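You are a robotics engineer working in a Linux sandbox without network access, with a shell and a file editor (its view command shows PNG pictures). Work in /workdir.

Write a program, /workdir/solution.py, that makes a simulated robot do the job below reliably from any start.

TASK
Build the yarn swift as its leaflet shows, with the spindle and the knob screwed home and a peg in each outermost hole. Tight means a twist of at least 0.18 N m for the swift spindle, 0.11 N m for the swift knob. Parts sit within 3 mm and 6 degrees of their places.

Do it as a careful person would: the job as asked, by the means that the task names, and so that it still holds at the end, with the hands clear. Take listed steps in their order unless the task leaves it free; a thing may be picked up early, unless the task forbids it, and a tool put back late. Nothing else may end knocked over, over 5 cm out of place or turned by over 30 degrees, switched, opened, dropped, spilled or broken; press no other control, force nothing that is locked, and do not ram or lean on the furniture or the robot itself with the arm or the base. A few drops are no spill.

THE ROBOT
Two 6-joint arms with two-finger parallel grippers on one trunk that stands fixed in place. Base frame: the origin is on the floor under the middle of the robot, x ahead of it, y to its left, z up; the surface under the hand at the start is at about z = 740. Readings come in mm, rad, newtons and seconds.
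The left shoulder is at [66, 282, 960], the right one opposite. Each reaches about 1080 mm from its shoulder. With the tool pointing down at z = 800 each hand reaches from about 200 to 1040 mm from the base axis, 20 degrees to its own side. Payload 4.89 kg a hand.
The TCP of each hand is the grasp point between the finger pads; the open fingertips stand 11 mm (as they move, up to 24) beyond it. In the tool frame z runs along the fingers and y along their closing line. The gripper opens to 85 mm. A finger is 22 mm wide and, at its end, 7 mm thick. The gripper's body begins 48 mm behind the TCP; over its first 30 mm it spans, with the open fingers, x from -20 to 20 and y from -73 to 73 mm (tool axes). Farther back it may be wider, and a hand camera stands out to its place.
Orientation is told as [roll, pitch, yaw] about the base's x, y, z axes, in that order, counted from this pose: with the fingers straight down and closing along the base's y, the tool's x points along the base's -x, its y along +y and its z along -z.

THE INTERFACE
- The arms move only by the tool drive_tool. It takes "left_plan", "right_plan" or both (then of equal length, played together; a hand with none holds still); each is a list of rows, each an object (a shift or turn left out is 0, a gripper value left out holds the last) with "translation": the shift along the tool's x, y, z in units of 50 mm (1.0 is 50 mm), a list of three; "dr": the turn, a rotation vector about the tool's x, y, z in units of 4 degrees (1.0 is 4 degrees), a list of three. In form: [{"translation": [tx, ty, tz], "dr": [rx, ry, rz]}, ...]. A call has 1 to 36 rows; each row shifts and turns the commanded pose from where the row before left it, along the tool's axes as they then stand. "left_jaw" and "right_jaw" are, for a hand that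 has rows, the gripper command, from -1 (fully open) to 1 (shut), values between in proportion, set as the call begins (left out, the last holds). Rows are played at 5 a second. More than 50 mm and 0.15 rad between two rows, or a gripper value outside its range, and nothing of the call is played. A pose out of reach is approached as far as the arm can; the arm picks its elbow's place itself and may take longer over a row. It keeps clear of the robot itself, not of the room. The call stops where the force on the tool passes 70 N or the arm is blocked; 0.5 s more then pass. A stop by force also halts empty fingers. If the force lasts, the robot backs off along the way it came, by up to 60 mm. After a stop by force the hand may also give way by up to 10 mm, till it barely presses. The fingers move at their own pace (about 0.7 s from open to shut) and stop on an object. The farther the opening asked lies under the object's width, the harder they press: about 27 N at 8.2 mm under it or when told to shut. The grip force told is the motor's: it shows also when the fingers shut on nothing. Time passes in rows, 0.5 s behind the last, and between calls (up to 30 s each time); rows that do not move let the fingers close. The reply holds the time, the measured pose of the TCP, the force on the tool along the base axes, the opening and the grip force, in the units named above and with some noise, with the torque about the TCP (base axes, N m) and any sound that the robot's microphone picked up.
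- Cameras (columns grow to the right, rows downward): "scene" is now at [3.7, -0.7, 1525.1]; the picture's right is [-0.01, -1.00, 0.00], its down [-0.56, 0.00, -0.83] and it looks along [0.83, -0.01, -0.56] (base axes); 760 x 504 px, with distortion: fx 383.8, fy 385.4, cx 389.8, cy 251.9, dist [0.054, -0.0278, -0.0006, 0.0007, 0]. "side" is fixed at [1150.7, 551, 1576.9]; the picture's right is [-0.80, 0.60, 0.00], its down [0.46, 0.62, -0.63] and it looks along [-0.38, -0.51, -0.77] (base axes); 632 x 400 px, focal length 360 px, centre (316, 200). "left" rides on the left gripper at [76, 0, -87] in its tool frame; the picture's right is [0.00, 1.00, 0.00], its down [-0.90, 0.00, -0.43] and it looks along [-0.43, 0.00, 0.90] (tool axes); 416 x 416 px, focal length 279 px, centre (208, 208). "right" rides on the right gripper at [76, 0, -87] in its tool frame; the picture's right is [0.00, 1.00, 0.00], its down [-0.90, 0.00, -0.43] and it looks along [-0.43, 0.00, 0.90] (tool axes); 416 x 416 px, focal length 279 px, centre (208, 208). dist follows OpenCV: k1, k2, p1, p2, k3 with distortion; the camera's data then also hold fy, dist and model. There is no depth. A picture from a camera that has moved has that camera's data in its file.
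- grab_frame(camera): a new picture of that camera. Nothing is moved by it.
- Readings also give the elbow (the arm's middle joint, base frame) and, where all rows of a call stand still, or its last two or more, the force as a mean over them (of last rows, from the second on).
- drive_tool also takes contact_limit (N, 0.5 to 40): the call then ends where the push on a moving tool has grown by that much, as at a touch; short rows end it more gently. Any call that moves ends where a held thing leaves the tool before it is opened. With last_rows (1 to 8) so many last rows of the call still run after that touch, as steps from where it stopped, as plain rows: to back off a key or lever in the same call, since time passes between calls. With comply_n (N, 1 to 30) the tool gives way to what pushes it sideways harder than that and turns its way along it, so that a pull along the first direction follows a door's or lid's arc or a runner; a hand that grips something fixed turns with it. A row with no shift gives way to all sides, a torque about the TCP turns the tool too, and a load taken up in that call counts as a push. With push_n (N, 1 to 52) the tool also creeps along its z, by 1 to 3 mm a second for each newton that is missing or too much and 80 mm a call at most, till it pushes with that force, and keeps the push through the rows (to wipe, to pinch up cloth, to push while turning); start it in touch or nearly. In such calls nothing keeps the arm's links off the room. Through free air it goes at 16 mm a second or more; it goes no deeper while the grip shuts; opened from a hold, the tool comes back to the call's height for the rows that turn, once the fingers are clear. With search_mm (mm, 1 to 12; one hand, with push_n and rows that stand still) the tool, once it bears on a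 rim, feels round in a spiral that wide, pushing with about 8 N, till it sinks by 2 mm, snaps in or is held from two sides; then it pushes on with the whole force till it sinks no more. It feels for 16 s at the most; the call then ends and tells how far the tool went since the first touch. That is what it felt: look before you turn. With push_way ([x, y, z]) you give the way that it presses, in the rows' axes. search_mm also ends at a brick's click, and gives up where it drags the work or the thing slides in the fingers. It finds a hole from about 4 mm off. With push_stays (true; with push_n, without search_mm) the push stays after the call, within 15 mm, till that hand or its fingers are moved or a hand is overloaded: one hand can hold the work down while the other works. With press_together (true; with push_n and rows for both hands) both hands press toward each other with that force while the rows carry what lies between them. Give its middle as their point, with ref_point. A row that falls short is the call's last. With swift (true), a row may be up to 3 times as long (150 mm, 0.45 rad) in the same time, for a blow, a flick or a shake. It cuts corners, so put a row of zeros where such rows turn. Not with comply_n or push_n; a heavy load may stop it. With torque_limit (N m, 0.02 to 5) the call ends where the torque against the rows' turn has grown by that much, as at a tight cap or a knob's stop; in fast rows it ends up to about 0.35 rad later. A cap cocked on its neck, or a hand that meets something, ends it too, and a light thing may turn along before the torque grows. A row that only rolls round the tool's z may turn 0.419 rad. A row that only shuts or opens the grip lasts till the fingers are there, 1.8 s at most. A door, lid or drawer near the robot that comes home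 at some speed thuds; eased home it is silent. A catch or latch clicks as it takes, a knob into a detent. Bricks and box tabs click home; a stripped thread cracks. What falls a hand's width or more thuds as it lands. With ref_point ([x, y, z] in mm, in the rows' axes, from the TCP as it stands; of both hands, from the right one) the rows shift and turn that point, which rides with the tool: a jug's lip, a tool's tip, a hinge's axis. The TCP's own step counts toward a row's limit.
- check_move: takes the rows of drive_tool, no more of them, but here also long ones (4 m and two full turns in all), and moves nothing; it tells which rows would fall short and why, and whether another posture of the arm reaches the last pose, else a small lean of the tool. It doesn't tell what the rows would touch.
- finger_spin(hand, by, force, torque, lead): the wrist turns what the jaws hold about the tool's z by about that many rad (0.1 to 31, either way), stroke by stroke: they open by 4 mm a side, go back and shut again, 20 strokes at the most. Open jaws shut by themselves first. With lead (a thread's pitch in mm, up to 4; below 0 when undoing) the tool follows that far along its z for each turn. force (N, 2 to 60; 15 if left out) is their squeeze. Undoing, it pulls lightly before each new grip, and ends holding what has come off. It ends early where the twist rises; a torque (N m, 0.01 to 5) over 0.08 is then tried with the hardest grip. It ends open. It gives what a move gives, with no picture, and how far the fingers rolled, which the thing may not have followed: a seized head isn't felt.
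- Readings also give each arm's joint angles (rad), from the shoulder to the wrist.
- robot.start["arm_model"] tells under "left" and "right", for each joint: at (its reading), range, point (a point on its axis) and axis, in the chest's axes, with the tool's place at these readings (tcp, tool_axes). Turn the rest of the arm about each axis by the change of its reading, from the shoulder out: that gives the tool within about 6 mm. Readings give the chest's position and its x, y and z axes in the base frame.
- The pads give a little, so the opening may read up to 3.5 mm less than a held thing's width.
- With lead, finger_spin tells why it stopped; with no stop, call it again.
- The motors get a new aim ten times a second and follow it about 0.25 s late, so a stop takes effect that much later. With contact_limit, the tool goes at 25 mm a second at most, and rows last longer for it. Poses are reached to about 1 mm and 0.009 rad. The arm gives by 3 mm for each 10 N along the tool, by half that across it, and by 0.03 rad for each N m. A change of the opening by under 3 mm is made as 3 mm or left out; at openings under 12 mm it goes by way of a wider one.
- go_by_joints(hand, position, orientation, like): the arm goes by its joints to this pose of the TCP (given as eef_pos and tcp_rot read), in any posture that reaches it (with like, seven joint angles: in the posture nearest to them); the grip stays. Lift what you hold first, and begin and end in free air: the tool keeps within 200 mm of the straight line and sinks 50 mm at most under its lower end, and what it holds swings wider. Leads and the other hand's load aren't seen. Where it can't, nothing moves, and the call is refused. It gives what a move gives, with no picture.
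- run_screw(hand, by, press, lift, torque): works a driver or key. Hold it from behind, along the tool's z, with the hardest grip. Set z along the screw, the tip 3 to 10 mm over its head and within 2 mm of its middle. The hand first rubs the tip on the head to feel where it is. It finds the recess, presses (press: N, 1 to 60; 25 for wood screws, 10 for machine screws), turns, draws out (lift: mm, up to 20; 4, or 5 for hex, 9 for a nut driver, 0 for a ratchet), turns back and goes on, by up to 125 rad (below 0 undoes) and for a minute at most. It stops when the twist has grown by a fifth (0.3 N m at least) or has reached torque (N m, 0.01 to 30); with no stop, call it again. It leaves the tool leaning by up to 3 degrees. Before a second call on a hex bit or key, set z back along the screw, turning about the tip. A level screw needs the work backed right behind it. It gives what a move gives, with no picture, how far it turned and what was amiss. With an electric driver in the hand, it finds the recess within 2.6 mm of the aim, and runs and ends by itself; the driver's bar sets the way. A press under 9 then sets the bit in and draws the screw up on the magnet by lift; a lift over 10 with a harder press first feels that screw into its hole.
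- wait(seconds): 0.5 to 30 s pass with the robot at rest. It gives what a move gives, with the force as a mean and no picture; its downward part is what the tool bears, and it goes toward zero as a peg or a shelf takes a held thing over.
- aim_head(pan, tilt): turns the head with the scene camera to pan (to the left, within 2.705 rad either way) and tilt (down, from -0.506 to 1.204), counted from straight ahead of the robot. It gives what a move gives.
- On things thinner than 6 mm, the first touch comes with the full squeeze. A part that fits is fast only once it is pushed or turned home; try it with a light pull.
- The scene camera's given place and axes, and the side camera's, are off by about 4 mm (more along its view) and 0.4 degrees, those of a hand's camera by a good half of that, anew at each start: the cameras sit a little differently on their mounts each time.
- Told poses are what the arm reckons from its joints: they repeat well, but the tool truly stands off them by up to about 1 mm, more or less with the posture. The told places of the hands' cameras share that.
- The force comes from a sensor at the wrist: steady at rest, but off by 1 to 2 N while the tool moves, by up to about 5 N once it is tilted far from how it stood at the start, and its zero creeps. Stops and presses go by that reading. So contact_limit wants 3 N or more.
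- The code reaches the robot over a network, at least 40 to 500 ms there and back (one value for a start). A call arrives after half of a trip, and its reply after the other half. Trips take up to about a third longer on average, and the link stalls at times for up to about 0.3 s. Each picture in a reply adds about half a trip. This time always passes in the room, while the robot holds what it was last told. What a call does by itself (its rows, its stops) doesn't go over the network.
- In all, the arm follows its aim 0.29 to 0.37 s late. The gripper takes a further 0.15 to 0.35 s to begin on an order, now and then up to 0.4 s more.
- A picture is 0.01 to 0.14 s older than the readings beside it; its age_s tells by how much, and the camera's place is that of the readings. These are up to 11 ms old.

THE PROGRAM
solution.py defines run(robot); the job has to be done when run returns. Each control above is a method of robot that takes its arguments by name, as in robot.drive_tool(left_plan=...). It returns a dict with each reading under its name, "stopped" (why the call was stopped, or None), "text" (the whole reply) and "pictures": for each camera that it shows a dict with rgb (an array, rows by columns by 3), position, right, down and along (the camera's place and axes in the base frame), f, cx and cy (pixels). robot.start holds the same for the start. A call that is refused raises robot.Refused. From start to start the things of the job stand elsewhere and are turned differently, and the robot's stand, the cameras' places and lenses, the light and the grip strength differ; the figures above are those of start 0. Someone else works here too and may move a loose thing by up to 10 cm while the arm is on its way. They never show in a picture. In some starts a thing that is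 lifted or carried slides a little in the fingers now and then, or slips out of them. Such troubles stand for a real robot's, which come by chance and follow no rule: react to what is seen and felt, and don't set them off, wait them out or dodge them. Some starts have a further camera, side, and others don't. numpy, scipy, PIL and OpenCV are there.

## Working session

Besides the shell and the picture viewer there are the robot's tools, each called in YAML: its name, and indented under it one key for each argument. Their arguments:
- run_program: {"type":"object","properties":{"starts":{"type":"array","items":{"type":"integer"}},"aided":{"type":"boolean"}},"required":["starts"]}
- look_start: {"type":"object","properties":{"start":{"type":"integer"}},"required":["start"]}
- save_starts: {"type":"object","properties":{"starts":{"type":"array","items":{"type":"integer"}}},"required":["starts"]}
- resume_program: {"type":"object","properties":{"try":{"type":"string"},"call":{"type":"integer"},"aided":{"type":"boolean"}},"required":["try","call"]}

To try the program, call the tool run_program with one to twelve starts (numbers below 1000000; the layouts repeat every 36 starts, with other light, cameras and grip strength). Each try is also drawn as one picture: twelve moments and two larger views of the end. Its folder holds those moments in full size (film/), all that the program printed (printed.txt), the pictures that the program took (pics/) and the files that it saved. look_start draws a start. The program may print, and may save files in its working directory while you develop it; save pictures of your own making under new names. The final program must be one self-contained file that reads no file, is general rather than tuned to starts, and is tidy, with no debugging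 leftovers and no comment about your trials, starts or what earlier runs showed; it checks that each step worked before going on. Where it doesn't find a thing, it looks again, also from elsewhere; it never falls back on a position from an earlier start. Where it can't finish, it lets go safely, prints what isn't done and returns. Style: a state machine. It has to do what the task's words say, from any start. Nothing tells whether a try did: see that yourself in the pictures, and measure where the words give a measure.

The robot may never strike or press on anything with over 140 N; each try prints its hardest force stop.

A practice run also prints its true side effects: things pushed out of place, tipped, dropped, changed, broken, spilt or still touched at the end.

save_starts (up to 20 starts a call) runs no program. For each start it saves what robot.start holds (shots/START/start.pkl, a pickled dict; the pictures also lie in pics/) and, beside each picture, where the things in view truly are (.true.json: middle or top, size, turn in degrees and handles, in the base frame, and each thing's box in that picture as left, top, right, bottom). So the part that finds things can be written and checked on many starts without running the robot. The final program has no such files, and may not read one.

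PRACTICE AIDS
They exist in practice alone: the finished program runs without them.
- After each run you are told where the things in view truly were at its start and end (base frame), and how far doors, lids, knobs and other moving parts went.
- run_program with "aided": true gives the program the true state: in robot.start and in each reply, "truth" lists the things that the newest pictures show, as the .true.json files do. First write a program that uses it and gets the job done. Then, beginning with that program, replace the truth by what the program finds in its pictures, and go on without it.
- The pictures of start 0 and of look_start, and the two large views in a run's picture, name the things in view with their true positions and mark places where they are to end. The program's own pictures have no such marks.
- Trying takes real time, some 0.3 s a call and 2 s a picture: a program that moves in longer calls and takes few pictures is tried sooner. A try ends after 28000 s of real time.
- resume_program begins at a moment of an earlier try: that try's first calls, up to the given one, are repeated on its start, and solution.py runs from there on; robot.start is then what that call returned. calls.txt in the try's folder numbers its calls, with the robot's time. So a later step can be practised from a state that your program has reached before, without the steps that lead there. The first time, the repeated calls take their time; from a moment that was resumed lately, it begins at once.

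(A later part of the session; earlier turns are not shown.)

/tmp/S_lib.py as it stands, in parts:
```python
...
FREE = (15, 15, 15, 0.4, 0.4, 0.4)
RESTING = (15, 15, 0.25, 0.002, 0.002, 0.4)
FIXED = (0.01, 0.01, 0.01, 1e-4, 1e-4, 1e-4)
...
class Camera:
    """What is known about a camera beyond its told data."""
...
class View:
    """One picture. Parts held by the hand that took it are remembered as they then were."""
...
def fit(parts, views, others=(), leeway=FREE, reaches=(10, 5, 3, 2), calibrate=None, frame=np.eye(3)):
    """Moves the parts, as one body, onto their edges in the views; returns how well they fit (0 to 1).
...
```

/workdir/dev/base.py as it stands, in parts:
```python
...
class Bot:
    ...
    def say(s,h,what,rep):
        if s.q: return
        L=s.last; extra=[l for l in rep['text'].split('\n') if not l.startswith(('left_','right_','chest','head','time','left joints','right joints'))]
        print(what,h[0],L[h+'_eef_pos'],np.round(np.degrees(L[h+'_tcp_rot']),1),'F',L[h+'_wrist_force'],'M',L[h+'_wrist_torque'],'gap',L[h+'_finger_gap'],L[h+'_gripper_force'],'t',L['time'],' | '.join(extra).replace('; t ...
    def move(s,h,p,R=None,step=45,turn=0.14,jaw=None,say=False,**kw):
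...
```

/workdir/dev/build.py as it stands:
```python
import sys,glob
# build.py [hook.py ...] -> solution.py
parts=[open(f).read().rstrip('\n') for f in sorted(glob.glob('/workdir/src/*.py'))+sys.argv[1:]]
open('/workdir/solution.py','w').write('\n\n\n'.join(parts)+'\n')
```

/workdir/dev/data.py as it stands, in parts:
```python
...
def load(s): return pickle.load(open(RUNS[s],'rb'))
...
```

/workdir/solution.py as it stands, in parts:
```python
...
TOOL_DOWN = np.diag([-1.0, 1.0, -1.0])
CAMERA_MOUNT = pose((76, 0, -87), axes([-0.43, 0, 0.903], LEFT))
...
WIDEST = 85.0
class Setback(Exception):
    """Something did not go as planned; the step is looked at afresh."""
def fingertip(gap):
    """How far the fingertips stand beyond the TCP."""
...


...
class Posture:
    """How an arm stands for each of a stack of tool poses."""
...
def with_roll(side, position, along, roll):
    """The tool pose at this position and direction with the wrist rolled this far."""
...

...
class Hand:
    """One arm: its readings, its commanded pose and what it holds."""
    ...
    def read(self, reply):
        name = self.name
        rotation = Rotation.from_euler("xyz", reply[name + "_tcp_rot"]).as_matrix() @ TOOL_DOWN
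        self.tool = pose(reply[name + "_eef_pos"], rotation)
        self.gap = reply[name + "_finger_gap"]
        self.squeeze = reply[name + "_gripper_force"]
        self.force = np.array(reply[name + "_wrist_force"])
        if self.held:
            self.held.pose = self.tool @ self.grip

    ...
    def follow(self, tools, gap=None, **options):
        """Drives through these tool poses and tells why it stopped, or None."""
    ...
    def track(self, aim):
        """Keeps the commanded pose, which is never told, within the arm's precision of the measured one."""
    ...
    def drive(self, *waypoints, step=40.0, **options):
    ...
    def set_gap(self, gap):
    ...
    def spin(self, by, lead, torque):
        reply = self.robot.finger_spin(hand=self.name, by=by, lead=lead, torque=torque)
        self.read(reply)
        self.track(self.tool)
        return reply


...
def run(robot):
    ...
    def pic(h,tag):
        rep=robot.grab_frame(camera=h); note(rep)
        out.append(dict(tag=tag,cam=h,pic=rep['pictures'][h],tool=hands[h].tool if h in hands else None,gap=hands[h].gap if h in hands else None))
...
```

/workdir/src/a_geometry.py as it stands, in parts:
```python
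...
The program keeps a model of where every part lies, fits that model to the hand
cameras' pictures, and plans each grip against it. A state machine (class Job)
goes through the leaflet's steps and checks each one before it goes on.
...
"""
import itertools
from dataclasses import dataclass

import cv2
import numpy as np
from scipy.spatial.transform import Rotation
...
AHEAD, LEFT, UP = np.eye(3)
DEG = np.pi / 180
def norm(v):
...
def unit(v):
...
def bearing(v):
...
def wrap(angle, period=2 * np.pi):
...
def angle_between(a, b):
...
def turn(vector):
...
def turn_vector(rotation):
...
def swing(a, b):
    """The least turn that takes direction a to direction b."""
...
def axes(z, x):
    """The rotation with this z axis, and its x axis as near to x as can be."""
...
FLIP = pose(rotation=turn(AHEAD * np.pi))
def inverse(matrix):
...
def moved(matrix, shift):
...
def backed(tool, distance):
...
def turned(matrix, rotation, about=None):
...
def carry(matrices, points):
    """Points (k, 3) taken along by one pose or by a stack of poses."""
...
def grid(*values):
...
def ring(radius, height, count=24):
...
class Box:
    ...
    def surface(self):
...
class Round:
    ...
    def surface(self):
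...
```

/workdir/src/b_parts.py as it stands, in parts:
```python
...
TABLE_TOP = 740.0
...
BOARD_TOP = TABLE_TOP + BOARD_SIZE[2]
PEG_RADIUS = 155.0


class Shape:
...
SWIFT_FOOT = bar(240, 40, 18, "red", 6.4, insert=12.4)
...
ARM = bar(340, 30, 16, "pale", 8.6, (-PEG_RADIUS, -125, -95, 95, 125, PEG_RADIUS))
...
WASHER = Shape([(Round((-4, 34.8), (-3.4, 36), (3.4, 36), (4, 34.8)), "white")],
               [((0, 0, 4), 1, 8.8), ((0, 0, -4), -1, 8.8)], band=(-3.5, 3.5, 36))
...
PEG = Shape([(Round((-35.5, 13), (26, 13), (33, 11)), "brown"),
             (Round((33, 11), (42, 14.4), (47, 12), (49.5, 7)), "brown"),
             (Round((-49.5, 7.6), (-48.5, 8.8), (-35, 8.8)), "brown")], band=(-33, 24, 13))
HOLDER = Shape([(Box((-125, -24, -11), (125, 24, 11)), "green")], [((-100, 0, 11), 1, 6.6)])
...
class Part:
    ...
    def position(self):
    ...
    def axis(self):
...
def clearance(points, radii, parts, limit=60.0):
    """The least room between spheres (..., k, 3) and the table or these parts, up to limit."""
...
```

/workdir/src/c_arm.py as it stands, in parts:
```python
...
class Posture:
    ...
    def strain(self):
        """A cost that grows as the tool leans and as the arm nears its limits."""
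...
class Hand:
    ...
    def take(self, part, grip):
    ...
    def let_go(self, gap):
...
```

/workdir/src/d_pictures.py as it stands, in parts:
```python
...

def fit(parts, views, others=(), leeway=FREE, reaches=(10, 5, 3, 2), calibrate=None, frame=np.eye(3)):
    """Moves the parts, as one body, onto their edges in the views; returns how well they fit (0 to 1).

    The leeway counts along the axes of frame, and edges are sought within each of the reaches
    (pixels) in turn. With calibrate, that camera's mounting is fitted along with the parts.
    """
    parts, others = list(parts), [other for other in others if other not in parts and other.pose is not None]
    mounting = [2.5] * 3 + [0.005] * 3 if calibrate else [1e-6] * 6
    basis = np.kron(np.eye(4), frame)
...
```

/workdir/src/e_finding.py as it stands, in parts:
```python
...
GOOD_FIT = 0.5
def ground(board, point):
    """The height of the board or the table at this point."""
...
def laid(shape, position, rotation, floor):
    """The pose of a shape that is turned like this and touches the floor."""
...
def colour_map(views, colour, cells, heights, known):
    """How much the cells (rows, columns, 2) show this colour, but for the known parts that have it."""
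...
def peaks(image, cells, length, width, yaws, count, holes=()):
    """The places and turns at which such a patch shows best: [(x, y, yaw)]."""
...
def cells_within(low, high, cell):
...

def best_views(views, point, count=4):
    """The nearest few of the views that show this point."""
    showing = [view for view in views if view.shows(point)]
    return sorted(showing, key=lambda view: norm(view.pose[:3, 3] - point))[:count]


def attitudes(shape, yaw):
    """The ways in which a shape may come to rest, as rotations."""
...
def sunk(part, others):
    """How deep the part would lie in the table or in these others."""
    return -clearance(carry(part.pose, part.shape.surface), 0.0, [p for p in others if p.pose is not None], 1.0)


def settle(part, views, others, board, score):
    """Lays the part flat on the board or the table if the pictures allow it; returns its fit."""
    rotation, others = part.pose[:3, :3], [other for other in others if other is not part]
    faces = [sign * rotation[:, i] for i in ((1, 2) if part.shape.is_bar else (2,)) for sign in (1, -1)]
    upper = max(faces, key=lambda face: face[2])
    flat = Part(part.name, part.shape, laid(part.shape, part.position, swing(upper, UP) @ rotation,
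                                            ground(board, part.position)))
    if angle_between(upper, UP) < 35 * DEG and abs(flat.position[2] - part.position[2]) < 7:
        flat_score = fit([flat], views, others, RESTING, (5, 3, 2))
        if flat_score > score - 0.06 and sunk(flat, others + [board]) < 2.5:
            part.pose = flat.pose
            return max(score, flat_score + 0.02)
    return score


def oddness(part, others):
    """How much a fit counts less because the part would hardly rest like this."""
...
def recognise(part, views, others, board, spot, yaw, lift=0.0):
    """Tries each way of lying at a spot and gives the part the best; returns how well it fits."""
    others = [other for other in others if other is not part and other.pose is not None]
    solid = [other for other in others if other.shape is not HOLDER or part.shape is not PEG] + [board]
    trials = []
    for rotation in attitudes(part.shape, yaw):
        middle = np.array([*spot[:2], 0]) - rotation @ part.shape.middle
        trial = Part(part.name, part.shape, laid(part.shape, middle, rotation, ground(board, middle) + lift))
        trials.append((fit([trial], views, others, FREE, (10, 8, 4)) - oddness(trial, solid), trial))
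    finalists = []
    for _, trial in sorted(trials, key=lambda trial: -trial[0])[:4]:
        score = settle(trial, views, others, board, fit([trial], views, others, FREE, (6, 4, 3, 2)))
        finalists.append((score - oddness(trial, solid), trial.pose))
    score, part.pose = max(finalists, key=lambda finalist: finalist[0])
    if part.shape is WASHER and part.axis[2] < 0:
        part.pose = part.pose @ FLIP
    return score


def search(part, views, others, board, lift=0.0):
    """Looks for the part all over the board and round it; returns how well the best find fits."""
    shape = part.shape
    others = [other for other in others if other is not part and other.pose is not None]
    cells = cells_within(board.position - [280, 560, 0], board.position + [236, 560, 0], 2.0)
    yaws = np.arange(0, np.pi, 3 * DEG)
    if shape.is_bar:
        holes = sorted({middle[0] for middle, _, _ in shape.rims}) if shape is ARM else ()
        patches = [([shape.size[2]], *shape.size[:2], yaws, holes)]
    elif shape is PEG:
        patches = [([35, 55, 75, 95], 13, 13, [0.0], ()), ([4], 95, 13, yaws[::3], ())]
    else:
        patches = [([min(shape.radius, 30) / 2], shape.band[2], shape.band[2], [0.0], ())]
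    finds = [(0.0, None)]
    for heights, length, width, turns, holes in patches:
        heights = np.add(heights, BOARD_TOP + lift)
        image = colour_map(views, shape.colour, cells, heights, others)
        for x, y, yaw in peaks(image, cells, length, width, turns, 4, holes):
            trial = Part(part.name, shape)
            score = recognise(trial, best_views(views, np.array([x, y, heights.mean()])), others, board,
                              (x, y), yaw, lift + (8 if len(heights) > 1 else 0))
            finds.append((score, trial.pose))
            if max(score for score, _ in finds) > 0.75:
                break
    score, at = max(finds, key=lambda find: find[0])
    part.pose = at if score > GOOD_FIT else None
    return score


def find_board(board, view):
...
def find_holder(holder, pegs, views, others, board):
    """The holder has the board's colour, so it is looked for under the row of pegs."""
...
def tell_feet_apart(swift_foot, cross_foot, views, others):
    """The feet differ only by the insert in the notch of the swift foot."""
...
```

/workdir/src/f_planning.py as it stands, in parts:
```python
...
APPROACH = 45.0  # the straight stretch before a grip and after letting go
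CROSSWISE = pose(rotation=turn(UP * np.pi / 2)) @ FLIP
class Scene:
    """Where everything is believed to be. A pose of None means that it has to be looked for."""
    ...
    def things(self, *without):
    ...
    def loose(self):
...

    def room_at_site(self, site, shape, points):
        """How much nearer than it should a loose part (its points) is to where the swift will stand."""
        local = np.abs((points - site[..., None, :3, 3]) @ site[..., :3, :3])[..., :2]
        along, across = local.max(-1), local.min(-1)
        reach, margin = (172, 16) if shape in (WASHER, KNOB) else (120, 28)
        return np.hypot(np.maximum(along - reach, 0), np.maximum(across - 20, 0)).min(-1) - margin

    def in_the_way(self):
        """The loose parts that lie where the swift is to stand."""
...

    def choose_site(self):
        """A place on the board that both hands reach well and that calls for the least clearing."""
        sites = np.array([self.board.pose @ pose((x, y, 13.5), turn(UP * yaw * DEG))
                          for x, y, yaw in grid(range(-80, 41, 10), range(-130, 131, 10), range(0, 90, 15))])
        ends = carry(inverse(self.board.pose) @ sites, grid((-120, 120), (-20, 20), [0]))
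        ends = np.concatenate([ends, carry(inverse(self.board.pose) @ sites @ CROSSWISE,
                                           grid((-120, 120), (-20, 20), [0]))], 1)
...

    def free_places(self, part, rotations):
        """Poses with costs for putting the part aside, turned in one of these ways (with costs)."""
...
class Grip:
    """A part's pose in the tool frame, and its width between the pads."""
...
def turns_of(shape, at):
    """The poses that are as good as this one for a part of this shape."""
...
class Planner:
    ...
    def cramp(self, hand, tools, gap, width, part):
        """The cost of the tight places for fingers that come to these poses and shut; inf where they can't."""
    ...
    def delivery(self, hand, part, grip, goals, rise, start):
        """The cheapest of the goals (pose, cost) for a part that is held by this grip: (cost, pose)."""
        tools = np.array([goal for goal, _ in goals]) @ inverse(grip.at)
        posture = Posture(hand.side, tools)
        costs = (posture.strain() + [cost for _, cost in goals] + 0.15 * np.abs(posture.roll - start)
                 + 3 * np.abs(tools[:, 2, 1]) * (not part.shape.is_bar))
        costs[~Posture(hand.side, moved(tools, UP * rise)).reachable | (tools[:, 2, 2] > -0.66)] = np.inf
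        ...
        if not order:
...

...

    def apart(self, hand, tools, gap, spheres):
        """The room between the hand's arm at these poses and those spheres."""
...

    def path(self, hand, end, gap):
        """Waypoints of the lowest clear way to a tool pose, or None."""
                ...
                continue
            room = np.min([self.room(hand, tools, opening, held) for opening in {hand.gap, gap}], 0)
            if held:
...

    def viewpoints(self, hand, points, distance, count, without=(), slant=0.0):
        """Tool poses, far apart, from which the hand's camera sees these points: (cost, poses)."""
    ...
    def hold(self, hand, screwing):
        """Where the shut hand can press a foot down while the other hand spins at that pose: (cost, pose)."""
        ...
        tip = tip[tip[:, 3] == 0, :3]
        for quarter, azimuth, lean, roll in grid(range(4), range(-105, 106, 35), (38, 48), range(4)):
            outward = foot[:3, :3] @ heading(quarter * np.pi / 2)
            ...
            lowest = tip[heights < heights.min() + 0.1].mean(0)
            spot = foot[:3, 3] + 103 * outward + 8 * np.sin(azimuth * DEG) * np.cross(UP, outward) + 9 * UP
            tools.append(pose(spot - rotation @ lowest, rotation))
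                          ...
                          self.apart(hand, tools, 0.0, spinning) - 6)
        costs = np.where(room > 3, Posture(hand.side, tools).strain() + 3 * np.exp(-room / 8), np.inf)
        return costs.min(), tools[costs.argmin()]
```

```bash
cd /workdir; python - <<'E'
s=open('/workdir/src/f_planning.py').read()
s=s.replace("grid(range(4), range(-105, 106, 35), (38, 48), range(4))","grid(range(4), (0, 45, -45, 75, -75, 95, -95), (45, 55, 64), range(4))")
s=s.replace("103 * outward + 8 * np.sin","103 * outward + 12 * np.sin")
s=s.replace('''        costs = np.where(room > 3, Posture(hand.side, tools).strain() + 3 * np.exp(-room / 8), np.inf)''','''        posture = Posture(hand.side, tools)
        sideways = np.sum(tools[:, :3, 2] * posture.across, -1)
        costs = np.where(room > 3, posture.strain() + 4 * np.exp(-room / 8) + 2 * sideways ** 4, np.inf)''')
s=s.replace("room = np.min([self.room(hand, tools, opening, held) for opening in {hand.gap, gap}], 0)","room = self.room(hand, tools, gap, held)")
s=s.replace('''    def apart(self''','''    def hindrance(self, part):
        """A loose part that leans on this one, or else the nearest that may keep the fingers from it."""
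        raised = np.vstack([carry(moved(part.pose, UP * rise), part.shape.surface) for rise in (5, 15, 30)])
        rooms = {other: min(other.distance(raised).min(),
                            min(Part("", part.shape, moved(part.pose, UP * rise)).distance(
                                carry(other.pose, other.shape.surface)).min() for rise in (5, 15, 30)))
                 for other in self.scene.loose() if other is not part and not self.scene.in_holder(other)}
        return min(rooms.items(), key=lambda item: item[1], default=(None, np.inf))

    def apart(self''')
s=s.replace('''    def room_at_site(''','''    def in_holder(self, part):
        return part.shape is PEG and part.axis[2] > 0.95 and self.holder.distance(part.position - 42 * UP) < 0

    def room_at_site(''')
open('/workdir/src/f_planning.py','w').write(s)

s=open('/workdir/src/e_finding.py').read()
s=s.replace('''    flat = Part(part.name, part.shape, laid(part.shape, part.position, swing(upper, UP) @ rotation,
                                            ground(board, part.position)))
''','''    floor = ground(board, part.position) + HOLDER_FLOOR * (part.shape is PEG)
    flat = Part(part.name, part.shape, laid(part.shape, part.position, swing(upper, UP) @ rotation, floor))
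''')
s=s.replace('''    """How deep the part would lie in the table or in these others."""
    return -clearance(carry(part.pose, part.shape.surface), 0.0, [p for p in others if p.pose is not None], 1.0)''','''    """How deep the part would lie in the table or in these others, but for those that have a hole for it."""
    fitting = {PEG: (HOLDER, ARM), SPINDLE: (CROSS_FOOT, SWIFT_FOOT)}.get(part.shape, ()) if part.axis[2] > 0.95 else ()
    solid = [other for other in others if other.shape not in fitting]
    return -clearance(carry(part.pose, part.shape.surface), 0.0, solid, 1.0)''')
s=s.replace('''    solid = [other for other in others if other.shape is not HOLDER or part.shape is not PEG] + [board]
    trials = []
    for rotation in attitudes(part.shape, yaw):
        middle = np.array([*spot[:2], 0]) - rotation @ part.shape.middle
        trial = Part(part.name, part.shape, laid(part.shape, middle, rotation, ground(board, middle) + lift))
        trials.append((fit([trial], views, others, FREE, (10, 8, 4)) - oddness(trial, solid), trial))
''','''    solid, guesses = others + [board], [part.pose] * (part.pose is not None)
    for rotation in attitudes(part.shape, yaw):
        middle = np.array([*spot[:2], 0]) - rotation @ part.shape.middle
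        guesses.append(laid(part.shape, middle, rotation, ground(board, middle) + lift))
    trials = [Part(part.name, part.shape, guess) for guess in guesses]
    trials = [(fit([trial], views, others, FREE, (10, 8, 4)) - oddness(trial, solid), trial) for trial in trials]
''')
s=s.replace("lift + (8 if len(heights) > 1 else 0))","lift + HOLDER_FLOOR * (len(heights) > 1))")
s=s.replace('''    cells = cells_within(board.position - [280, 560, 0], board.position + [236, 560, 0], 2.0)
''','''    cells = work_area(board)
''')
s=s.replace('''def best_views(''','''def work_area(board):
    return cells_within(board.position - [280, 560, 0], board.position + [236, 560, 0], 2.0)


def best_views(''')
open('/workdir/src/e_finding.py','w').write(s)
s=open('/workdir/src/b_parts.py').read()
s=s.replace("PEG_RADIUS = 155.0\n","PEG_RADIUS = 155.0\nHOLDER_FLOOR = 8.0  # how high the pegs stand in their holder\n")
open('/workdir/src/b_parts.py','w').write(s)
E
cat > src/g_skills.py <<'E'
# --------------------------------------------------------------------------
# Skills: looking, picking, placing and screwing
# --------------------------------------------------------------------------

CARRY_HEIGHT = 38.0
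NUDGES = [np.zeros((1, 3)), ring(1.2, 0, 5), ring(2.2, 0, 8)]  # tried in turn where a part does not go in


@dataclass
class Seat:
    """A part's place on the part that carries it, or on the board if there is none.

    Coming down, the part meets its hole or notch at the height entry and is let go at the height drop.
    """
    carrier: Part
    offset: np.ndarray
    entry: float = 0.0
    drop: float = 0.0

    @property
    def pose(self):
        return self.carrier.pose @ self.offset if self.carrier else self.offset

    def goals(self, shape):
        return [(goal, 0.0) for goal in turns_of(shape, moved(self.pose, UP * self.drop))]


class Worker:
    def __init__(self, robot):
        self.robot, self.scene = robot, Scene()
        self.hands = [Hand(robot, "left", 1), Hand(robot, "right", -1)]
        self.planner = Planner(self.scene, self.hands)
        self.pressing = None  # the hand that holds the feet down

    # Moving

    @staticmethod
    def rest_pose(hand):
        return pose((480, 400 * hand.side, 1020), TOOL_DOWN)

    def is_parked(self, hand):
        return norm(hand.tool[:3, 3] - self.rest_pose(hand)[:3, 3]) < 10

    def park(self, hand):
        if not self.is_parked(hand):
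            self.go(hand, self.rest_pose(hand))

    def go(self, hand, end, gap=None):
        """Takes the hand through free air, with the narrower of its two gaps."""
        narrow = hand.gap if gap is None else min(gap, hand.gap)
        route = self.planner.path(hand, end, narrow)
        if route is None:
            raise Setback(f"there is no clear way for the {hand.name} hand")
        hand.drive(*route, step=25 if hand.held else 45, gap=gap if narrow < hand.gap - 1 else None)
        if norm(hand.tool[:3, 3] - end[:3, 3]) > 2:
            hand.drive(end)
        if norm(hand.tool[:3, 3] - end[:3, 3]) > 5:
            raise Setback(f"the {hand.name} hand fell short")
        if gap is not None and gap > hand.gap + 1:
            hand.set_gap(gap)

    def travel(self, hand, end, gap=None):
        other = self.planner.other(hand)
        if other is not self.pressing and not other.held:
            self.park(other)
        self.go(hand, end, gap)

    # Looking

    def picture(self, hand):
        reply = self.robot.grab_frame(camera=hand.name)
        return View(reply["pictures"][hand.name], hand.camera, self.scene.board, hand)

    def pictures_from(self, hand, tools):
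        views = []
        for tool in tools:
            self.travel(hand, tool, None if hand.held else WIDEST)
            views.append(self.picture(hand))
        return views

    def look_at(self, part, count=2):
        """Close pictures of a part, by the hand that sees it best."""
        distance = 250 if part.shape.is_bar else 215 if part.shape is PEG else 190
        points = carry(part.pose, part.shape.surface[::len(part.shape.surface) // 12]) + 2 * UP
        points += (part.position + 2 * UP) - points.mean(0)
        options = [(*self.planner.viewpoints(hand, points, distance, count, [part], -0.2 * part.shape.is_bar), hand)
                   for hand in self.hands]
        cost, tools, hand = min(options, key=lambda option: option[0] + 0.7 * self.is_parked(option[2]))
        if not np.isfinite(cost):
            raise Setback(f"the {part.name} lies where the hands cannot look at it", part)
        return self.pictures_from(hand, tools)

    def overview(self, hand, variant=0):
        """Pictures from above of the hand's half of the board; each variant looks from elsewhere."""
        tools = []
        for x, y in ((-110, 330), (90, 330), (90, 110), (-110, 110)):
            point = self.scene.board.position + [x, y * hand.side, 0]
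            for lean in range(15 * (x > 0), 50, 8):
                rotation = turn(LEFT * -lean * DEG) @ turn(UP * variant * 1.1 * hand.side) @ TOOL_DOWN
                eye = CAMERA_MOUNT[:3, 3] + (400 - 20 * variant) * CAMERA_MOUNT[:3, :3] @ unit([0, -0.22, 1])
                tool = pose(point - rotation @ eye, rotation)
                if Posture(hand.side, tool).reachable and self.planner.room(hand, tool, WIDEST) > 20:
                    tools.append(tool)
                    break
        return self.pictures_from(hand, tools)

    def calibrate(self, hand, views):
        """Learns how the hand's camera really sits, from a bar seen from five sides."""
        scene = self.scene
        for shape in (ARM, CROSS_FOOT)[::hand.side]:
            target = Part("bar", shape)
            if search(target, views, [], scene.board) > 0.6 and abs(target.axis[2]) > 0.999:
                break
        else:
            raise Setback("no bar lies flat for checking the camera")
        tools = []
        for azimuth, back, height in ((-100, 30, 165), (-50, 90, 215), (0, 30, 165), (50, 90, 215), (100, 30, 165)):
            options = [pose(target.position + [-back - more, 0, height], turn(UP * azimuth * DEG) @ TOOL_DOWN)
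                       for more in (0, 40, 80)]
            tools += [tool for tool in options if Posture(hand.side, tool).reachable][:1]
        if fit([target], self.pictures_from(hand, tools), (), RESTING, (10, 8, 5, 3, 2, 2), hand.camera) < GOOD_FIT:
            hand.camera.correction = np.eye(4)
            raise Setback(f"the {hand.name} camera could not be checked")

    def find_missing(self, views):
        """Looks for the parts whose places are not known, on the board and on top of other things."""
        scene = self.scene
        for part in scene.loose():
            finds = []
            for lift in (0, 20, 45, 70) if part.pose is None else ():
                finds.append((search(part, views, scene.things(scene.leaflet), scene.board, lift), part.pose))
                if finds[-1][0] > 0.72:
                    break
            if finds:
                part.pose = max(finds, key=lambda find: find[0])[1]

    def survey(self, views=None):
        """Brings the whole scene up to date."""
        scene = self.scene
        for variant in (0, 1, -1):
            views = views or [view for hand in self.hands for view in self.overview(hand, variant)]
            if scene.built and self.refit_swift(views) < GOOD_FIT:
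                self.find_swift(views)
            for part in scene.loose():
                if part.pose is not None and self.refit(part, best_views(views, part.position), 3.0) < GOOD_FIT:
                    part.pose = None
            self.find_missing(views)
            missing = [part for part in scene.parts if part.pose is None]
            if not missing:
                return views
            views = None
        raise Setback(f"the {missing[0].name} is nowhere to be seen")

    def others(self, *parts):
        scene = self.scene
        return scene.things(scene.leaflet, scene.board, *parts, *(hand.held for hand in self.hands))

    def refit(self, part, views, play):
        """Fits a part that should be within about this far of where it is believed to be."""
        tilt = 0.003 if abs(part.axis[2]) > 0.9999 else 0.02 * play
        return fit([part], views, self.others(part), (play, play, 0.3 * play, tilt, tilt, 0.02 * play), (8, 5, 3, 2))

    def refit_swift(self, views):
        """Fits what is built: the feet with what is fast on them, then the arms, which turn freely."""
        foot, built = self.scene.foot, self.scene.built
        turning = [part for part in built if part.shape in (ARM, PEG)]
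        before = foot.position
        score = fit([part for part in built if part not in turning], views, self.others(), RESTING)
        for part in turning:
            part.pose = moved(part.pose, foot.position - before)
        poses, trials = [part.pose for part in turning], []
        for angle in np.array([0, 8, -8, 16, -16, 26, -26, 38, -38]) * DEG if turning else ():
            for part, at in zip(turning, poses):
                part.pose = turned(at, turn(UP * angle), foot.position)
            trials.append((fit(turning, views, self.others(), (0.05, 0.05, 0.05, 1e-3, 1e-3, 0.3)),
                           [part.pose for part in turning]))
            if trials[-1][0] > 0.65:
                break
        for part, at in zip(turning, max(trials, key=lambda trial: trial[0])[1] if trials else ()):
            part.pose = at
        return score

    def find_swift(self, views):
        """Looks for what is built, should it have been moved as a whole."""
        scene, trials = self.scene, []
        poses, cells = [part.pose for part in scene.built], work_area(scene.board)
        for shape, height in ((SWIFT_FOOT, 18), (ARM, 72)):
            known = [part for part in scene.loose() if part.pose is not None]
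            image = colour_map(views, shape.colour, cells, [BOARD_TOP + height], known)
            for x, y, yaw in peaks(image, cells, *shape.size[:2], np.arange(0, np.pi, 3 * DEG), 3):
                change = turned(np.eye(4), turn(UP * wrap(yaw - bearing(poses[0][:3, 0]), np.pi / 2)), poses[0][:3, 3])
                for part, at in zip(scene.built, poses):
                    part.pose = moved(change @ at, [x - poses[0][0, 3], y - poses[0][1, 3], 0])
                trials.append((self.refit_swift(views), [part.pose for part in scene.built]))
        score, found = max(trials, key=lambda trial: trial[0], default=(0.0, poses))
        for part, at in zip(scene.built, found if score > GOOD_FIT else poses):
            part.pose = at

    def locate(self, part):
        """Finds out from close by how a loose part lies."""
        scene = self.scene
        for _ in range(4):
            if part.pose is None:
                self.survey()
            views, before = self.look_at(part, 3 if part.shape in (SPINDLE, KNOB) else 2), part.pose
            lift = max(carry(before, part.shape.surface)[:, 2].min() - ground(scene.board, part.position), 0)
            yaw = bearing(before[:3, 0] if part.shape.is_bar else before[:3, 2])
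            score = recognise(part, views, self.others(part), scene.board,
                              carry(before, part.shape.middle[None])[0], yaw, lift)
            if score > GOOD_FIT + 0.1 and norm(part.position - before[:3, 3]) < 20:
                return
            if score < GOOD_FIT + 0.1:
                search(part, views, self.others(part), scene.board)
        raise Setback(f"the {part.name} could not be made out", part)

    def height_in_seat(self, part, seat, views, heights=(0.0,)):
        """How far above its seat the part is seen to sit, or None if it is not there or is askew."""
        trials = []
        for height in {*heights, seat.entry / 2, seat.entry}:
            trial = Part(part.name, part.shape, moved(seat.pose, UP * height))
            trials.append((fit([trial], views, self.others(part), (2, 2, 5, 0.04, 0.04, 0.04), (6, 4, 3, 2)), trial))
        score, best = max(trials, key=lambda trial: trial[0])
        error = best.position - seat.pose[:3, 3]
        askew = angle_between(best.axis, seat.pose[:3, 2]) > (2.5 if part.shape.is_bar else 8) * DEG
        if score > GOOD_FIT and norm(error[:2]) < (5 if part.shape in (SPINDLE, PEG) else 2.5) and not askew:
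            return error[2]
        return None

    # Picking and placing

    def pick(self, move):
        hand, part, grip = move.hand, move.part, move.grip
        planned = part.pose
        self.travel(hand, backed(planned @ inverse(grip.at), APPROACH), move.opening)
        if self.refit(part, [self.picture(hand)], 2.0) < GOOD_FIT - 0.1 or norm(part.position - planned[:3, 3]) > 4:
            part.pose = planned
            raise Setback(f"the {part.name} is not where it was")
        tool = part.pose @ inverse(grip.at)
        hand.drive(backed(tool, 30))
        if hand.drive(tool, step=4, contact_limit=6) and norm(hand.tool[:3, 3] - tool[:3, 3]) > 2:
            hand.drive(backed(tool, APPROACH), step=15)
            raise Setback(f"the fingers met something on their way to the {part.name}", part)
        hand.set_gap(0)
        if not -3.5 < hand.gap - grip.width < 2.5:
            hand.set_gap(move.opening)
            hand.drive(backed(tool, APPROACH), step=15)
            raise Setback(f"the fingers did not get the {part.name} right", part)
        held = inverse(hand.tool) @ part.pose
        held[1, 3] = grip.at[1, 3]
        hand.take(part, pose(held[:3, 3], grip.at[:3, :3]))
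        self.lift(hand)

    def lift(self, hand):
        """Raises the held part to where it can be carried, and off the spindle if it is on it."""
        part, spindle = hand.held, self.scene.spindle
        rise = CARRY_HEIGHT
        if spindle in self.scene.built and norm((part.position - spindle.position)[:2]) < 25:
            rise = max(spindle.position[2] + 60 - carry(part.pose, part.shape.surface)[:, 2].min(), 10)
        hand.drive(moved(hand.aim, UP * rise), step=10)

    def refit_grip(self, hand, view):
        """Sees how the held part sits; it may have slid along the pads or swung between them."""
        part, trials = hand.held, []
        for slide, swing_by in [(0, 0), (5, 0), (10, 0), (0, 12), (0, -12), (5, 25), (5, -25)]:
            guess = moved(turned(part.pose, turn(hand.tool[:3, 1] * swing_by * DEG), hand.tool[:3, 3]), -UP * slide)
            trial = Part(part.name, part.shape, guess)
            play = 4.0 if trials else 1.0
            leeway = (1.5 * play, 0.7, 0.6 * play, 0.005, 0.02 * play, 0.005)
            trials.append((fit([trial], [view], (), leeway, frame=hand.tool[:3, :3]) + 0.05 * (not trials), trial))
            if trials[0][0] > 0.8:
                break
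        score, best = max(trials, key=lambda trial: trial[0])
        if score > GOOD_FIT - 0.1:
            hand.grip, part.pose = inverse(hand.tool) @ best.pose, best.pose

    def sight(self, hand, seat, hover):
        """From over the seat, sees where the held part and the seat are to each other."""
        back, across = unit(hover[:3, 0] * [1, 1, 0]), unit(hover[:3, 1] * [1, 1, 0])
        asides = [moved(hover, -ahead * back + side * across + UP * 10)
                  for ahead, side in ((55, 40), (55, -40), (0, 55), (0, -55), (-50, 0))] if seat.carrier else []
        asides = [tool for tool in asides if Posture(hand.side, tool).reachable and self.planner.is_clear(hand, tool)]
        views = self.pictures_from(hand, asides[:1] + [hover])
        self.refit_grip(hand, views[-1])
        if seat.carrier and self.refit_swift(views) < GOOD_FIT - 0.1 and hand.held.shape is not PEG:
            raise Setback("the swift is not where it was")
        if hand.held.shape is PEG and seat.carrier:
            arm = Part("arm", ARM, seat.carrier.pose)
            if fit([arm], views, self.others(seat.carrier), (1.5, 1.5, 1, 0.003, 0.02, 0.02), (5, 3, 2)) < GOOD_FIT:
                raise Setback("the arm is not where it was")
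            return arm.pose @ seat.offset
        return seat.pose

    def aim_at(self, hand, at):
        """Brings the held part to a pose, its lower end as exactly as the arm's steps allow."""
        hand.drive(at @ inverse(hand.grip), step=10)
        end = np.array([[0, 0, hand.held.shape.surface[:, 2].min()]])
        for _ in range(2):
            error = (carry(at, end) - carry(hand.held.pose, end))[0] * [1, 1, 0]
            if np.abs(error).max() > 0.55:
                hand.drive(moved(hand.aim, np.round(error)))

    def lower(self, hand, height, step):
        """Goes straight down till the held part is at this height or touches; tells whether it touched."""
        way = hand.held.position[2] - height
        return way > 0.5 and hand.drive(moved(hand.aim, -UP * way), step=step, contact_limit=4)

    def set_in(self, hand, seat, goal):
        """Brings the held part down into its seat, turned as in goal."""
        part = hand.held
        twist = pose(rotation=seat.pose[:3, :3].T @ goal[:3, :3])
        for nudges in NUDGES:
            hover = moved(seat.pose @ twist, UP * max(seat.entry + 22, CARRY_HEIGHT)) @ inverse(hand.grip)
            at = self.sight(hand, seat, hover) @ twist
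            tool = moved(at, UP * (seat.drop + 2)) @ inverse(hand.grip)
            if not Posture(hand.side, tool).reachable or self.planner.room(hand, tool, hand.gap, part) < -2:
                raise Setback(f"the {part.name} has shifted too far in the fingers")
            level = at[2, 3]
            for nudge in nudges:
                self.aim_at(hand, moved(at, UP * (seat.entry + 4) + nudge))
                if not seat.carrier:
                    self.lower(hand, level - 6, 1.5)
                    if part.position[2] > level + 5:
                        raise Setback(f"something is under the {part.name}")
                    return
                if not self.lower(hand, level + max(seat.entry - 6, seat.drop - 1), 1.0):
                    self.lower(hand, level + seat.drop - 1, 2.0)
                if part.position[2] < level + seat.drop + min((seat.entry - seat.drop) / 2, 3.5):
                    return
                hand.drive(moved(hand.aim, UP * (level + seat.entry + 4 - part.position[2])), step=8)
        raise Setback(f"the {part.name} does not go into its place")

    def release(self, hand):
        part, width = hand.held, hand.gap
        inside = fingertip(width) - carry(hand.grip, part.shape.surface[::3])[:, 2].min()
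        hand.let_go(width + 10)
        self.withdraw(hand, min(max(inside + 10, 25), 75))

    def withdraw(self, hand, distance):
        hand.drive(backed(hand.aim, distance), step=15)

    def put_down(self, hand, goal):
        part = hand.held
        self.set_in(hand, Seat(None, goal), goal)
        self.release(hand)
        part.pose = goal

    # Screwing

    def press_feet(self, hand, tool):
        above = moved(tool, 5 * UP)
        self.travel(hand, backed(above, 70), 0.0)
        self.pressing = hand
        hand.drive(backed(above, 20), step=15)
        if hand.drive(above, step=4, contact_limit=5) or not hand.drive(moved(tool, -6 * UP), step=1.5, contact_limit=4):
            raise Setback("the fingers did not come down on the foot")
        hand.follow([hand.aim] * 8, push_n=15, push_way=(-hand.tool[2, :3]).tolist(), push_stays=True)

    def free_feet(self):
        hand, self.pressing = self.pressing, None
        if hand:
            hand.drive(moved(hand.aim, 6 * UP), backed(moved(hand.aim, 6 * UP), 70), step=15)
            self.park(hand)

    def screw(self, part, depth, lead, torque, undo=False):
        """One hand holds the feet while the other turns the part down; tells whether it came tight.

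        The fingertips reach depth below the part's middle.
        """
        scene, width = self.scene, part.shape.band[2]

        def place():
            return np.append(scene.foot.position[:2], part.position[2] - depth + fingertip(width))

        options = []
        for hand in self.hands:
            tool = with_roll(hand.side, place(), -UP, 0.0)
            cost, press = self.planner.hold(self.planner.other(hand), tool)
            options.append((cost + Posture(hand.side, backed(tool, APPROACH)).strain(), hand, tool, press))
        cost, hand, tool, press = min(options, key=lambda option: option[0])
        if not np.isfinite(cost):
            raise Setback(f"there is no room to hold the feet and turn the {part.name}")
        self.press_feet(self.planner.other(hand), press)
        self.travel(hand, backed(tool, 65), width + 16)
        self.refit_swift([self.picture(hand)])
        tool = pose(place(), tool[:3, :3])
        hand.drive(backed(tool, 35))
        if hand.drive(tool, step=4, contact_limit=6):
            self.withdraw(hand, 65)
            raise Setback(f"the fingers met something on their way to the {part.name}")
        if undo:
            hand.spin(-4 * np.pi, -lead, 0.5)
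        tight = any(hand.spin(by, lead, torque) for by in (28, 20, 14))
        self.withdraw(hand, 75)
        self.free_feet()
        return tight
E
cat > src/h_job.py <<'E'
# --------------------------------------------------------------------------
# The job, as a state machine
# --------------------------------------------------------------------------

class State(Enum):
    """The value of each state says what is still to do in it."""
    SURVEY = "find the parts"
    CLEAR_SITE = "clear a place on the board"
    FOOT = "lay down the swift foot"
    CROSS_FOOT = "lay the cross foot into it"
    SPINDLE = "stand the spindle in the feet"
    TIGHTEN_SPINDLE = "screw the spindle home"
    LOWER_WASHER = "put on the lower washer"
    LOWER_ARM = "put on the lower arm"
    UPPER_ARM = "put on the upper arm"
    UPPER_WASHER = "put on the upper washer"
    KNOB = "start the knob on the spindle"
    TIGHTEN_KNOB = "screw the knob home"
    PEGS = "stand a peg in each outermost hole"
    INSPECT = "check the swift"
    DONE = "nothing"


MAX_SETBACKS = 7  # in one state
# Heights over the swift foot's middle: as the part stands on its thread, and screwed home.
SPINDLE_HEIGHTS, KNOB_HEIGHTS = (44.5, 38.5), (90.0, 83.0)
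SPINDLE_TORQUE, KNOB_TORQUE = 0.27, 0.17


class Job(Worker):
    def __init__(self, robot):
        super().__init__(robot)
        self.seats = {}  # of the built parts
        self.state_of = {}  # in which each of them was put in
        self.calibrated, self.cocked = [], False
        self.state, self.setbacks = State.SURVEY, Counter()

    def run(self):
        while self.state is not State.DONE:
            try:
                self.state = getattr(self, "do_" + self.state.name.lower())()
            except (Setback, self.robot.Refused) as setback:
                if not self.recover(setback):
                    return self.give_up()
        print("The yarn swift is built.")

    # The states. Each returns the next one, or raises a Setback.

    def do_survey(self):
        scene = self.scene
        for hand in self.hands:
            self.park(hand)
        self.robot.aim_head(pan=0.1 * (-1) ** self.setbacks[self.state] * self.setbacks[self.state], tilt=0.75)
        picture = self.robot.grab_frame(camera="scene")["pictures"]["scene"]
        if find_board(scene.board, View(picture, Camera(), scene.board)) < 0.3:
            raise Setback("the board is not to be seen")
        scene.leaflet.pose, views = scene.board.pose, []
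        for hand in self.hands:
            own = self.overview(hand)
            if hand not in self.calibrated:
                self.calibrate(hand, own)
                self.calibrated.append(hand)
            views += own
        fit([scene.board], views, (), RESTING)
        scene.leaflet.pose = scene.board.pose
        views = self.survey(views)
        tell_feet_apart(scene.foot, scene.cross_foot, views, self.others(scene.foot, scene.cross_foot))
        find_holder(scene.holder, scene.pegs, views, self.others(), scene.board)
        return State.CLEAR_SITE

    def do_clear_site(self):
        self.scene.choose_site()
        for part in self.scene.in_the_way():
            self.locate(part)
            self.put_aside(part)
        return State.FOOT

    def do_foot(self):
        scene, foot = self.scene, self.scene.foot
        if scene.in_the_way():
            return State.CLEAR_SITE
        seat = Seat(None, scene.site)
        move = self.fetch(foot, seat)
        self.put_down(move.hand, move.goal)
        self.locate(foot)
        if foot.axis[2] < 0.999 or norm(foot.position - scene.site[:3, 3]) > 15:
            raise Setback("the swift foot does not lie flat in its place")
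        self.record(foot, seat)
        return State.CROSS_FOOT

    def do_cross_foot(self):
        self.install(self.scene.cross_foot, Seat(self.scene.foot, CROSSWISE, entry=9, drop=5.5))
        return State.SPINDLE

    def do_spindle(self):
        self.install(self.scene.spindle, self.on_axis(SPINDLE_HEIGHTS[0], entry=9))
        return State.TIGHTEN_SPINDLE

    def do_tighten_spindle(self):
        self.tighten(self.scene.spindle, SPINDLE_HEIGHTS, depth=24, lead=1.0, torque=SPINDLE_TORQUE)
        return State.LOWER_WASHER

    def do_lower_washer(self):
        self.install(self.nearest(self.scene.washers), self.on_axis(43, entry=44))
        return State.LOWER_ARM

    def do_lower_arm(self):
        arm = max(self.loose_of(self.scene.arms), key=lambda part: part.axis[2])
        self.install(arm, self.on_axis(55, entry=36))
        return State.UPPER_ARM

    def do_upper_arm(self):
        self.align_arms()
        lower = next(arm for arm in self.scene.arms if arm in self.scene.built)
        self.install(self.nearest(self.scene.arms), Seat(lower, CROSSWISE, entry=28, drop=5.5))
        return State.UPPER_WASHER

    def do_upper_washer(self):
        self.install(self.nearest(self.scene.washers), self.on_axis(67, entry=20))
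        return State.KNOB

    def do_knob(self):
        self.align_arms()
        self.install(self.scene.knob, self.on_axis(KNOB_HEIGHTS[0], entry=4))
        return State.TIGHTEN_KNOB

    def do_tighten_knob(self):
        self.tighten(self.scene.knob, KNOB_HEIGHTS, depth=6, lead=1.25, torque=KNOB_TORQUE)
        return State.PEGS

    def do_pegs(self):
        self.align_arms()
        self.install(*self.next_peg())
        if self.loose_of(self.scene.pegs):
            self.setbacks[State.PEGS] = 0
            return State.PEGS
        return State.INSPECT

    def do_inspect(self):
        self.refit_swift(self.look_at(self.scene.built[4], 3))
        self.align_arms()
        views = [view for hand in self.hands for view in self.overview(hand)]
        self.refit_swift(views)
        state = self.check_built(views)
        for hand in self.hands:
            self.park(hand)
        return state or State.DONE

    # What the states have in common

    def on_axis(self, height, entry):
        return Seat(self.scene.foot, pose(UP * height), entry)

    def loose_of(self, parts):
        return [part for part in parts if part not in self.scene.built]

    def nearest(self, parts):
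        return min(self.loose_of(parts), key=lambda part: norm(part.position - self.scene.foot.position))

    def record(self, part, seat):
        self.scene.built.append(part)
        self.seats[part], self.state_of[part] = seat, self.state

    def next_peg(self):
        """The next peg and its hole. Opposite holes follow each other, to keep the arms level."""
        holes = [Seat(arm, pose((end * PEG_RADIUS, 0, 43.5 * up), (np.eye(4) if up > 0 else FLIP)[:3, :3]), entry=14)
                 for arm in self.scene.arms for up in [np.sign(arm.axis[2])] for end in (1, -1)]
        pegs = self.loose_of(self.scene.pegs)
        taken = [peg.position for peg in self.scene.pegs if peg not in pegs]
        holes = [hole for hole in holes if all(norm(hole.pose[:3, 3] - place) > 30 for place in taken)]
        holes.sort(key=lambda hole: sum(other.carrier is hole.carrier for other in holes))

        def effort(peg, hole):
            return min(sum(max(norm(place[:2] - [60, 420 * side]) - 800, 0) ** 2
                           for place in (peg.position, hole.pose[:3, 3])) for side in (1, -1))

        return min(itertools.permutations(pegs), key=lambda order: sum(map(effort, order, holes)))[0], holes[0]

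    def ways_to_lie(self, part, wanted=UP):
        """How the part may be put aside, as (rotation, cost); a bar best lies with its notch as wanted."""
        yaws = [turn(UP * yaw * DEG) for yaw in range(0, 180, 30)]
        if part.shape.is_bar:
            flat = (np.eye(4) if wanted[2] > 0 else FLIP)[:3, :3]
            if abs(part.axis[2]) > abs(part.pose[2, 1]):
                return [(yaw @ (np.eye(4) if part.axis[2] > 0 else FLIP)[:3, :3], 0) for yaw in yaws]
            return [(yaw @ turn(AHEAD * roll * DEG) @ flat, 0) for yaw in yaws for roll in (48, -48)]
        lying = [(turn(UP * yaw * DEG) @ turn(LEFT * np.pi / 2), 3 * (part.shape is KNOB)) for yaw in range(0, 360, 60)]
        return {WASHER: [(np.eye(3), 0)], KNOB: [(np.eye(3), 0)] + lying}.get(part.shape, lying)

    def move_aside(self, part, wanted=UP):
        places = self.scene.free_places(part, self.ways_to_lie(part, wanted))
        goals = [(goal, cost) for place, cost in places for goal in turns_of(part.shape, place)]
        return self.planner.move(part, goals, CARRY_HEIGHT) if goals else None

    def put_aside(self, part, wanted=UP, depth=0):
        """Puts a part down at a free spot, where possible in a way that is better to grip."""
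        hindrance, room = self.planner.hindrance(part)
        move = self.move_aside(part, wanted) if room > -1 or depth else None
        if move is None:
            if room > 35 or depth > 1:
                raise Setback(f"the fingers cannot get at the {part.name}")
            self.locate(hindrance)
            return self.put_aside(hindrance, hindrance.axis, depth + 1)
        self.pick(move)
        self.put_down(move.hand, move.goal)

    def fetch(self, part, seat):
        """Picks the part up by a grip that fits its seat, first moving whatever stands against that."""
        for _ in range(5):
            self.locate(part)
            move = None
            if self.planner.hindrance(part)[1] > -1:
                move = self.planner.move(part, seat.goals(part.shape), seat.entry + 25, straight=part.shape is KNOB)
            if move and move.cost < 6:
                self.pick(move)
                return move
            self.put_aside(part, seat.pose[:3, 2])
        raise Setback(f"no grip was found for the {part.name}")

    def install(self, part, seat):
        """Brings a part into its seat, unless it is there already, and sees that it sits."""
        if norm(part.position - seat.pose[:3, 3]) > 8 or not self.is_seated(part, seat):
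            move = self.fetch(part, seat)
            self.set_in(move.hand, seat, move.goal)
            if part.shape is KNOB:
                move.hand.spin(2 * np.pi, 1.25, KNOB_TORQUE)
                self.withdraw(move.hand, APPROACH)
            else:
                self.release(move.hand)
            if not self.is_seated(part, seat):
                raise Setback(f"the {part.name} does not sit right", part)
        self.record(part, seat)

    def is_seated(self, part, seat):
        before, part.pose = part.pose, seat.pose
        views = self.look_at(part)
        self.refit_swift(views)
        height = self.height_in_seat(part, seat, views)
        seated = height is not None and -(9 if part.shape in (KNOB, SPINDLE) else 4) < height < 2
        part.pose = moved(seat.pose, UP * height * (part.shape in (KNOB, SPINDLE))) if seated else before
        return seated

    def tighten(self, part, heights, **thread):
        """Screws a part down till the twist is reached, and sees that it has gone all the way."""
        undo, self.cocked = self.cocked, False
        tight = self.screw(part, undo=undo, **thread)
        seat = self.on_axis(heights[1], entry=heights[0] - heights[1])
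        views = self.look_at(part, 3)
        self.refit_swift(views)
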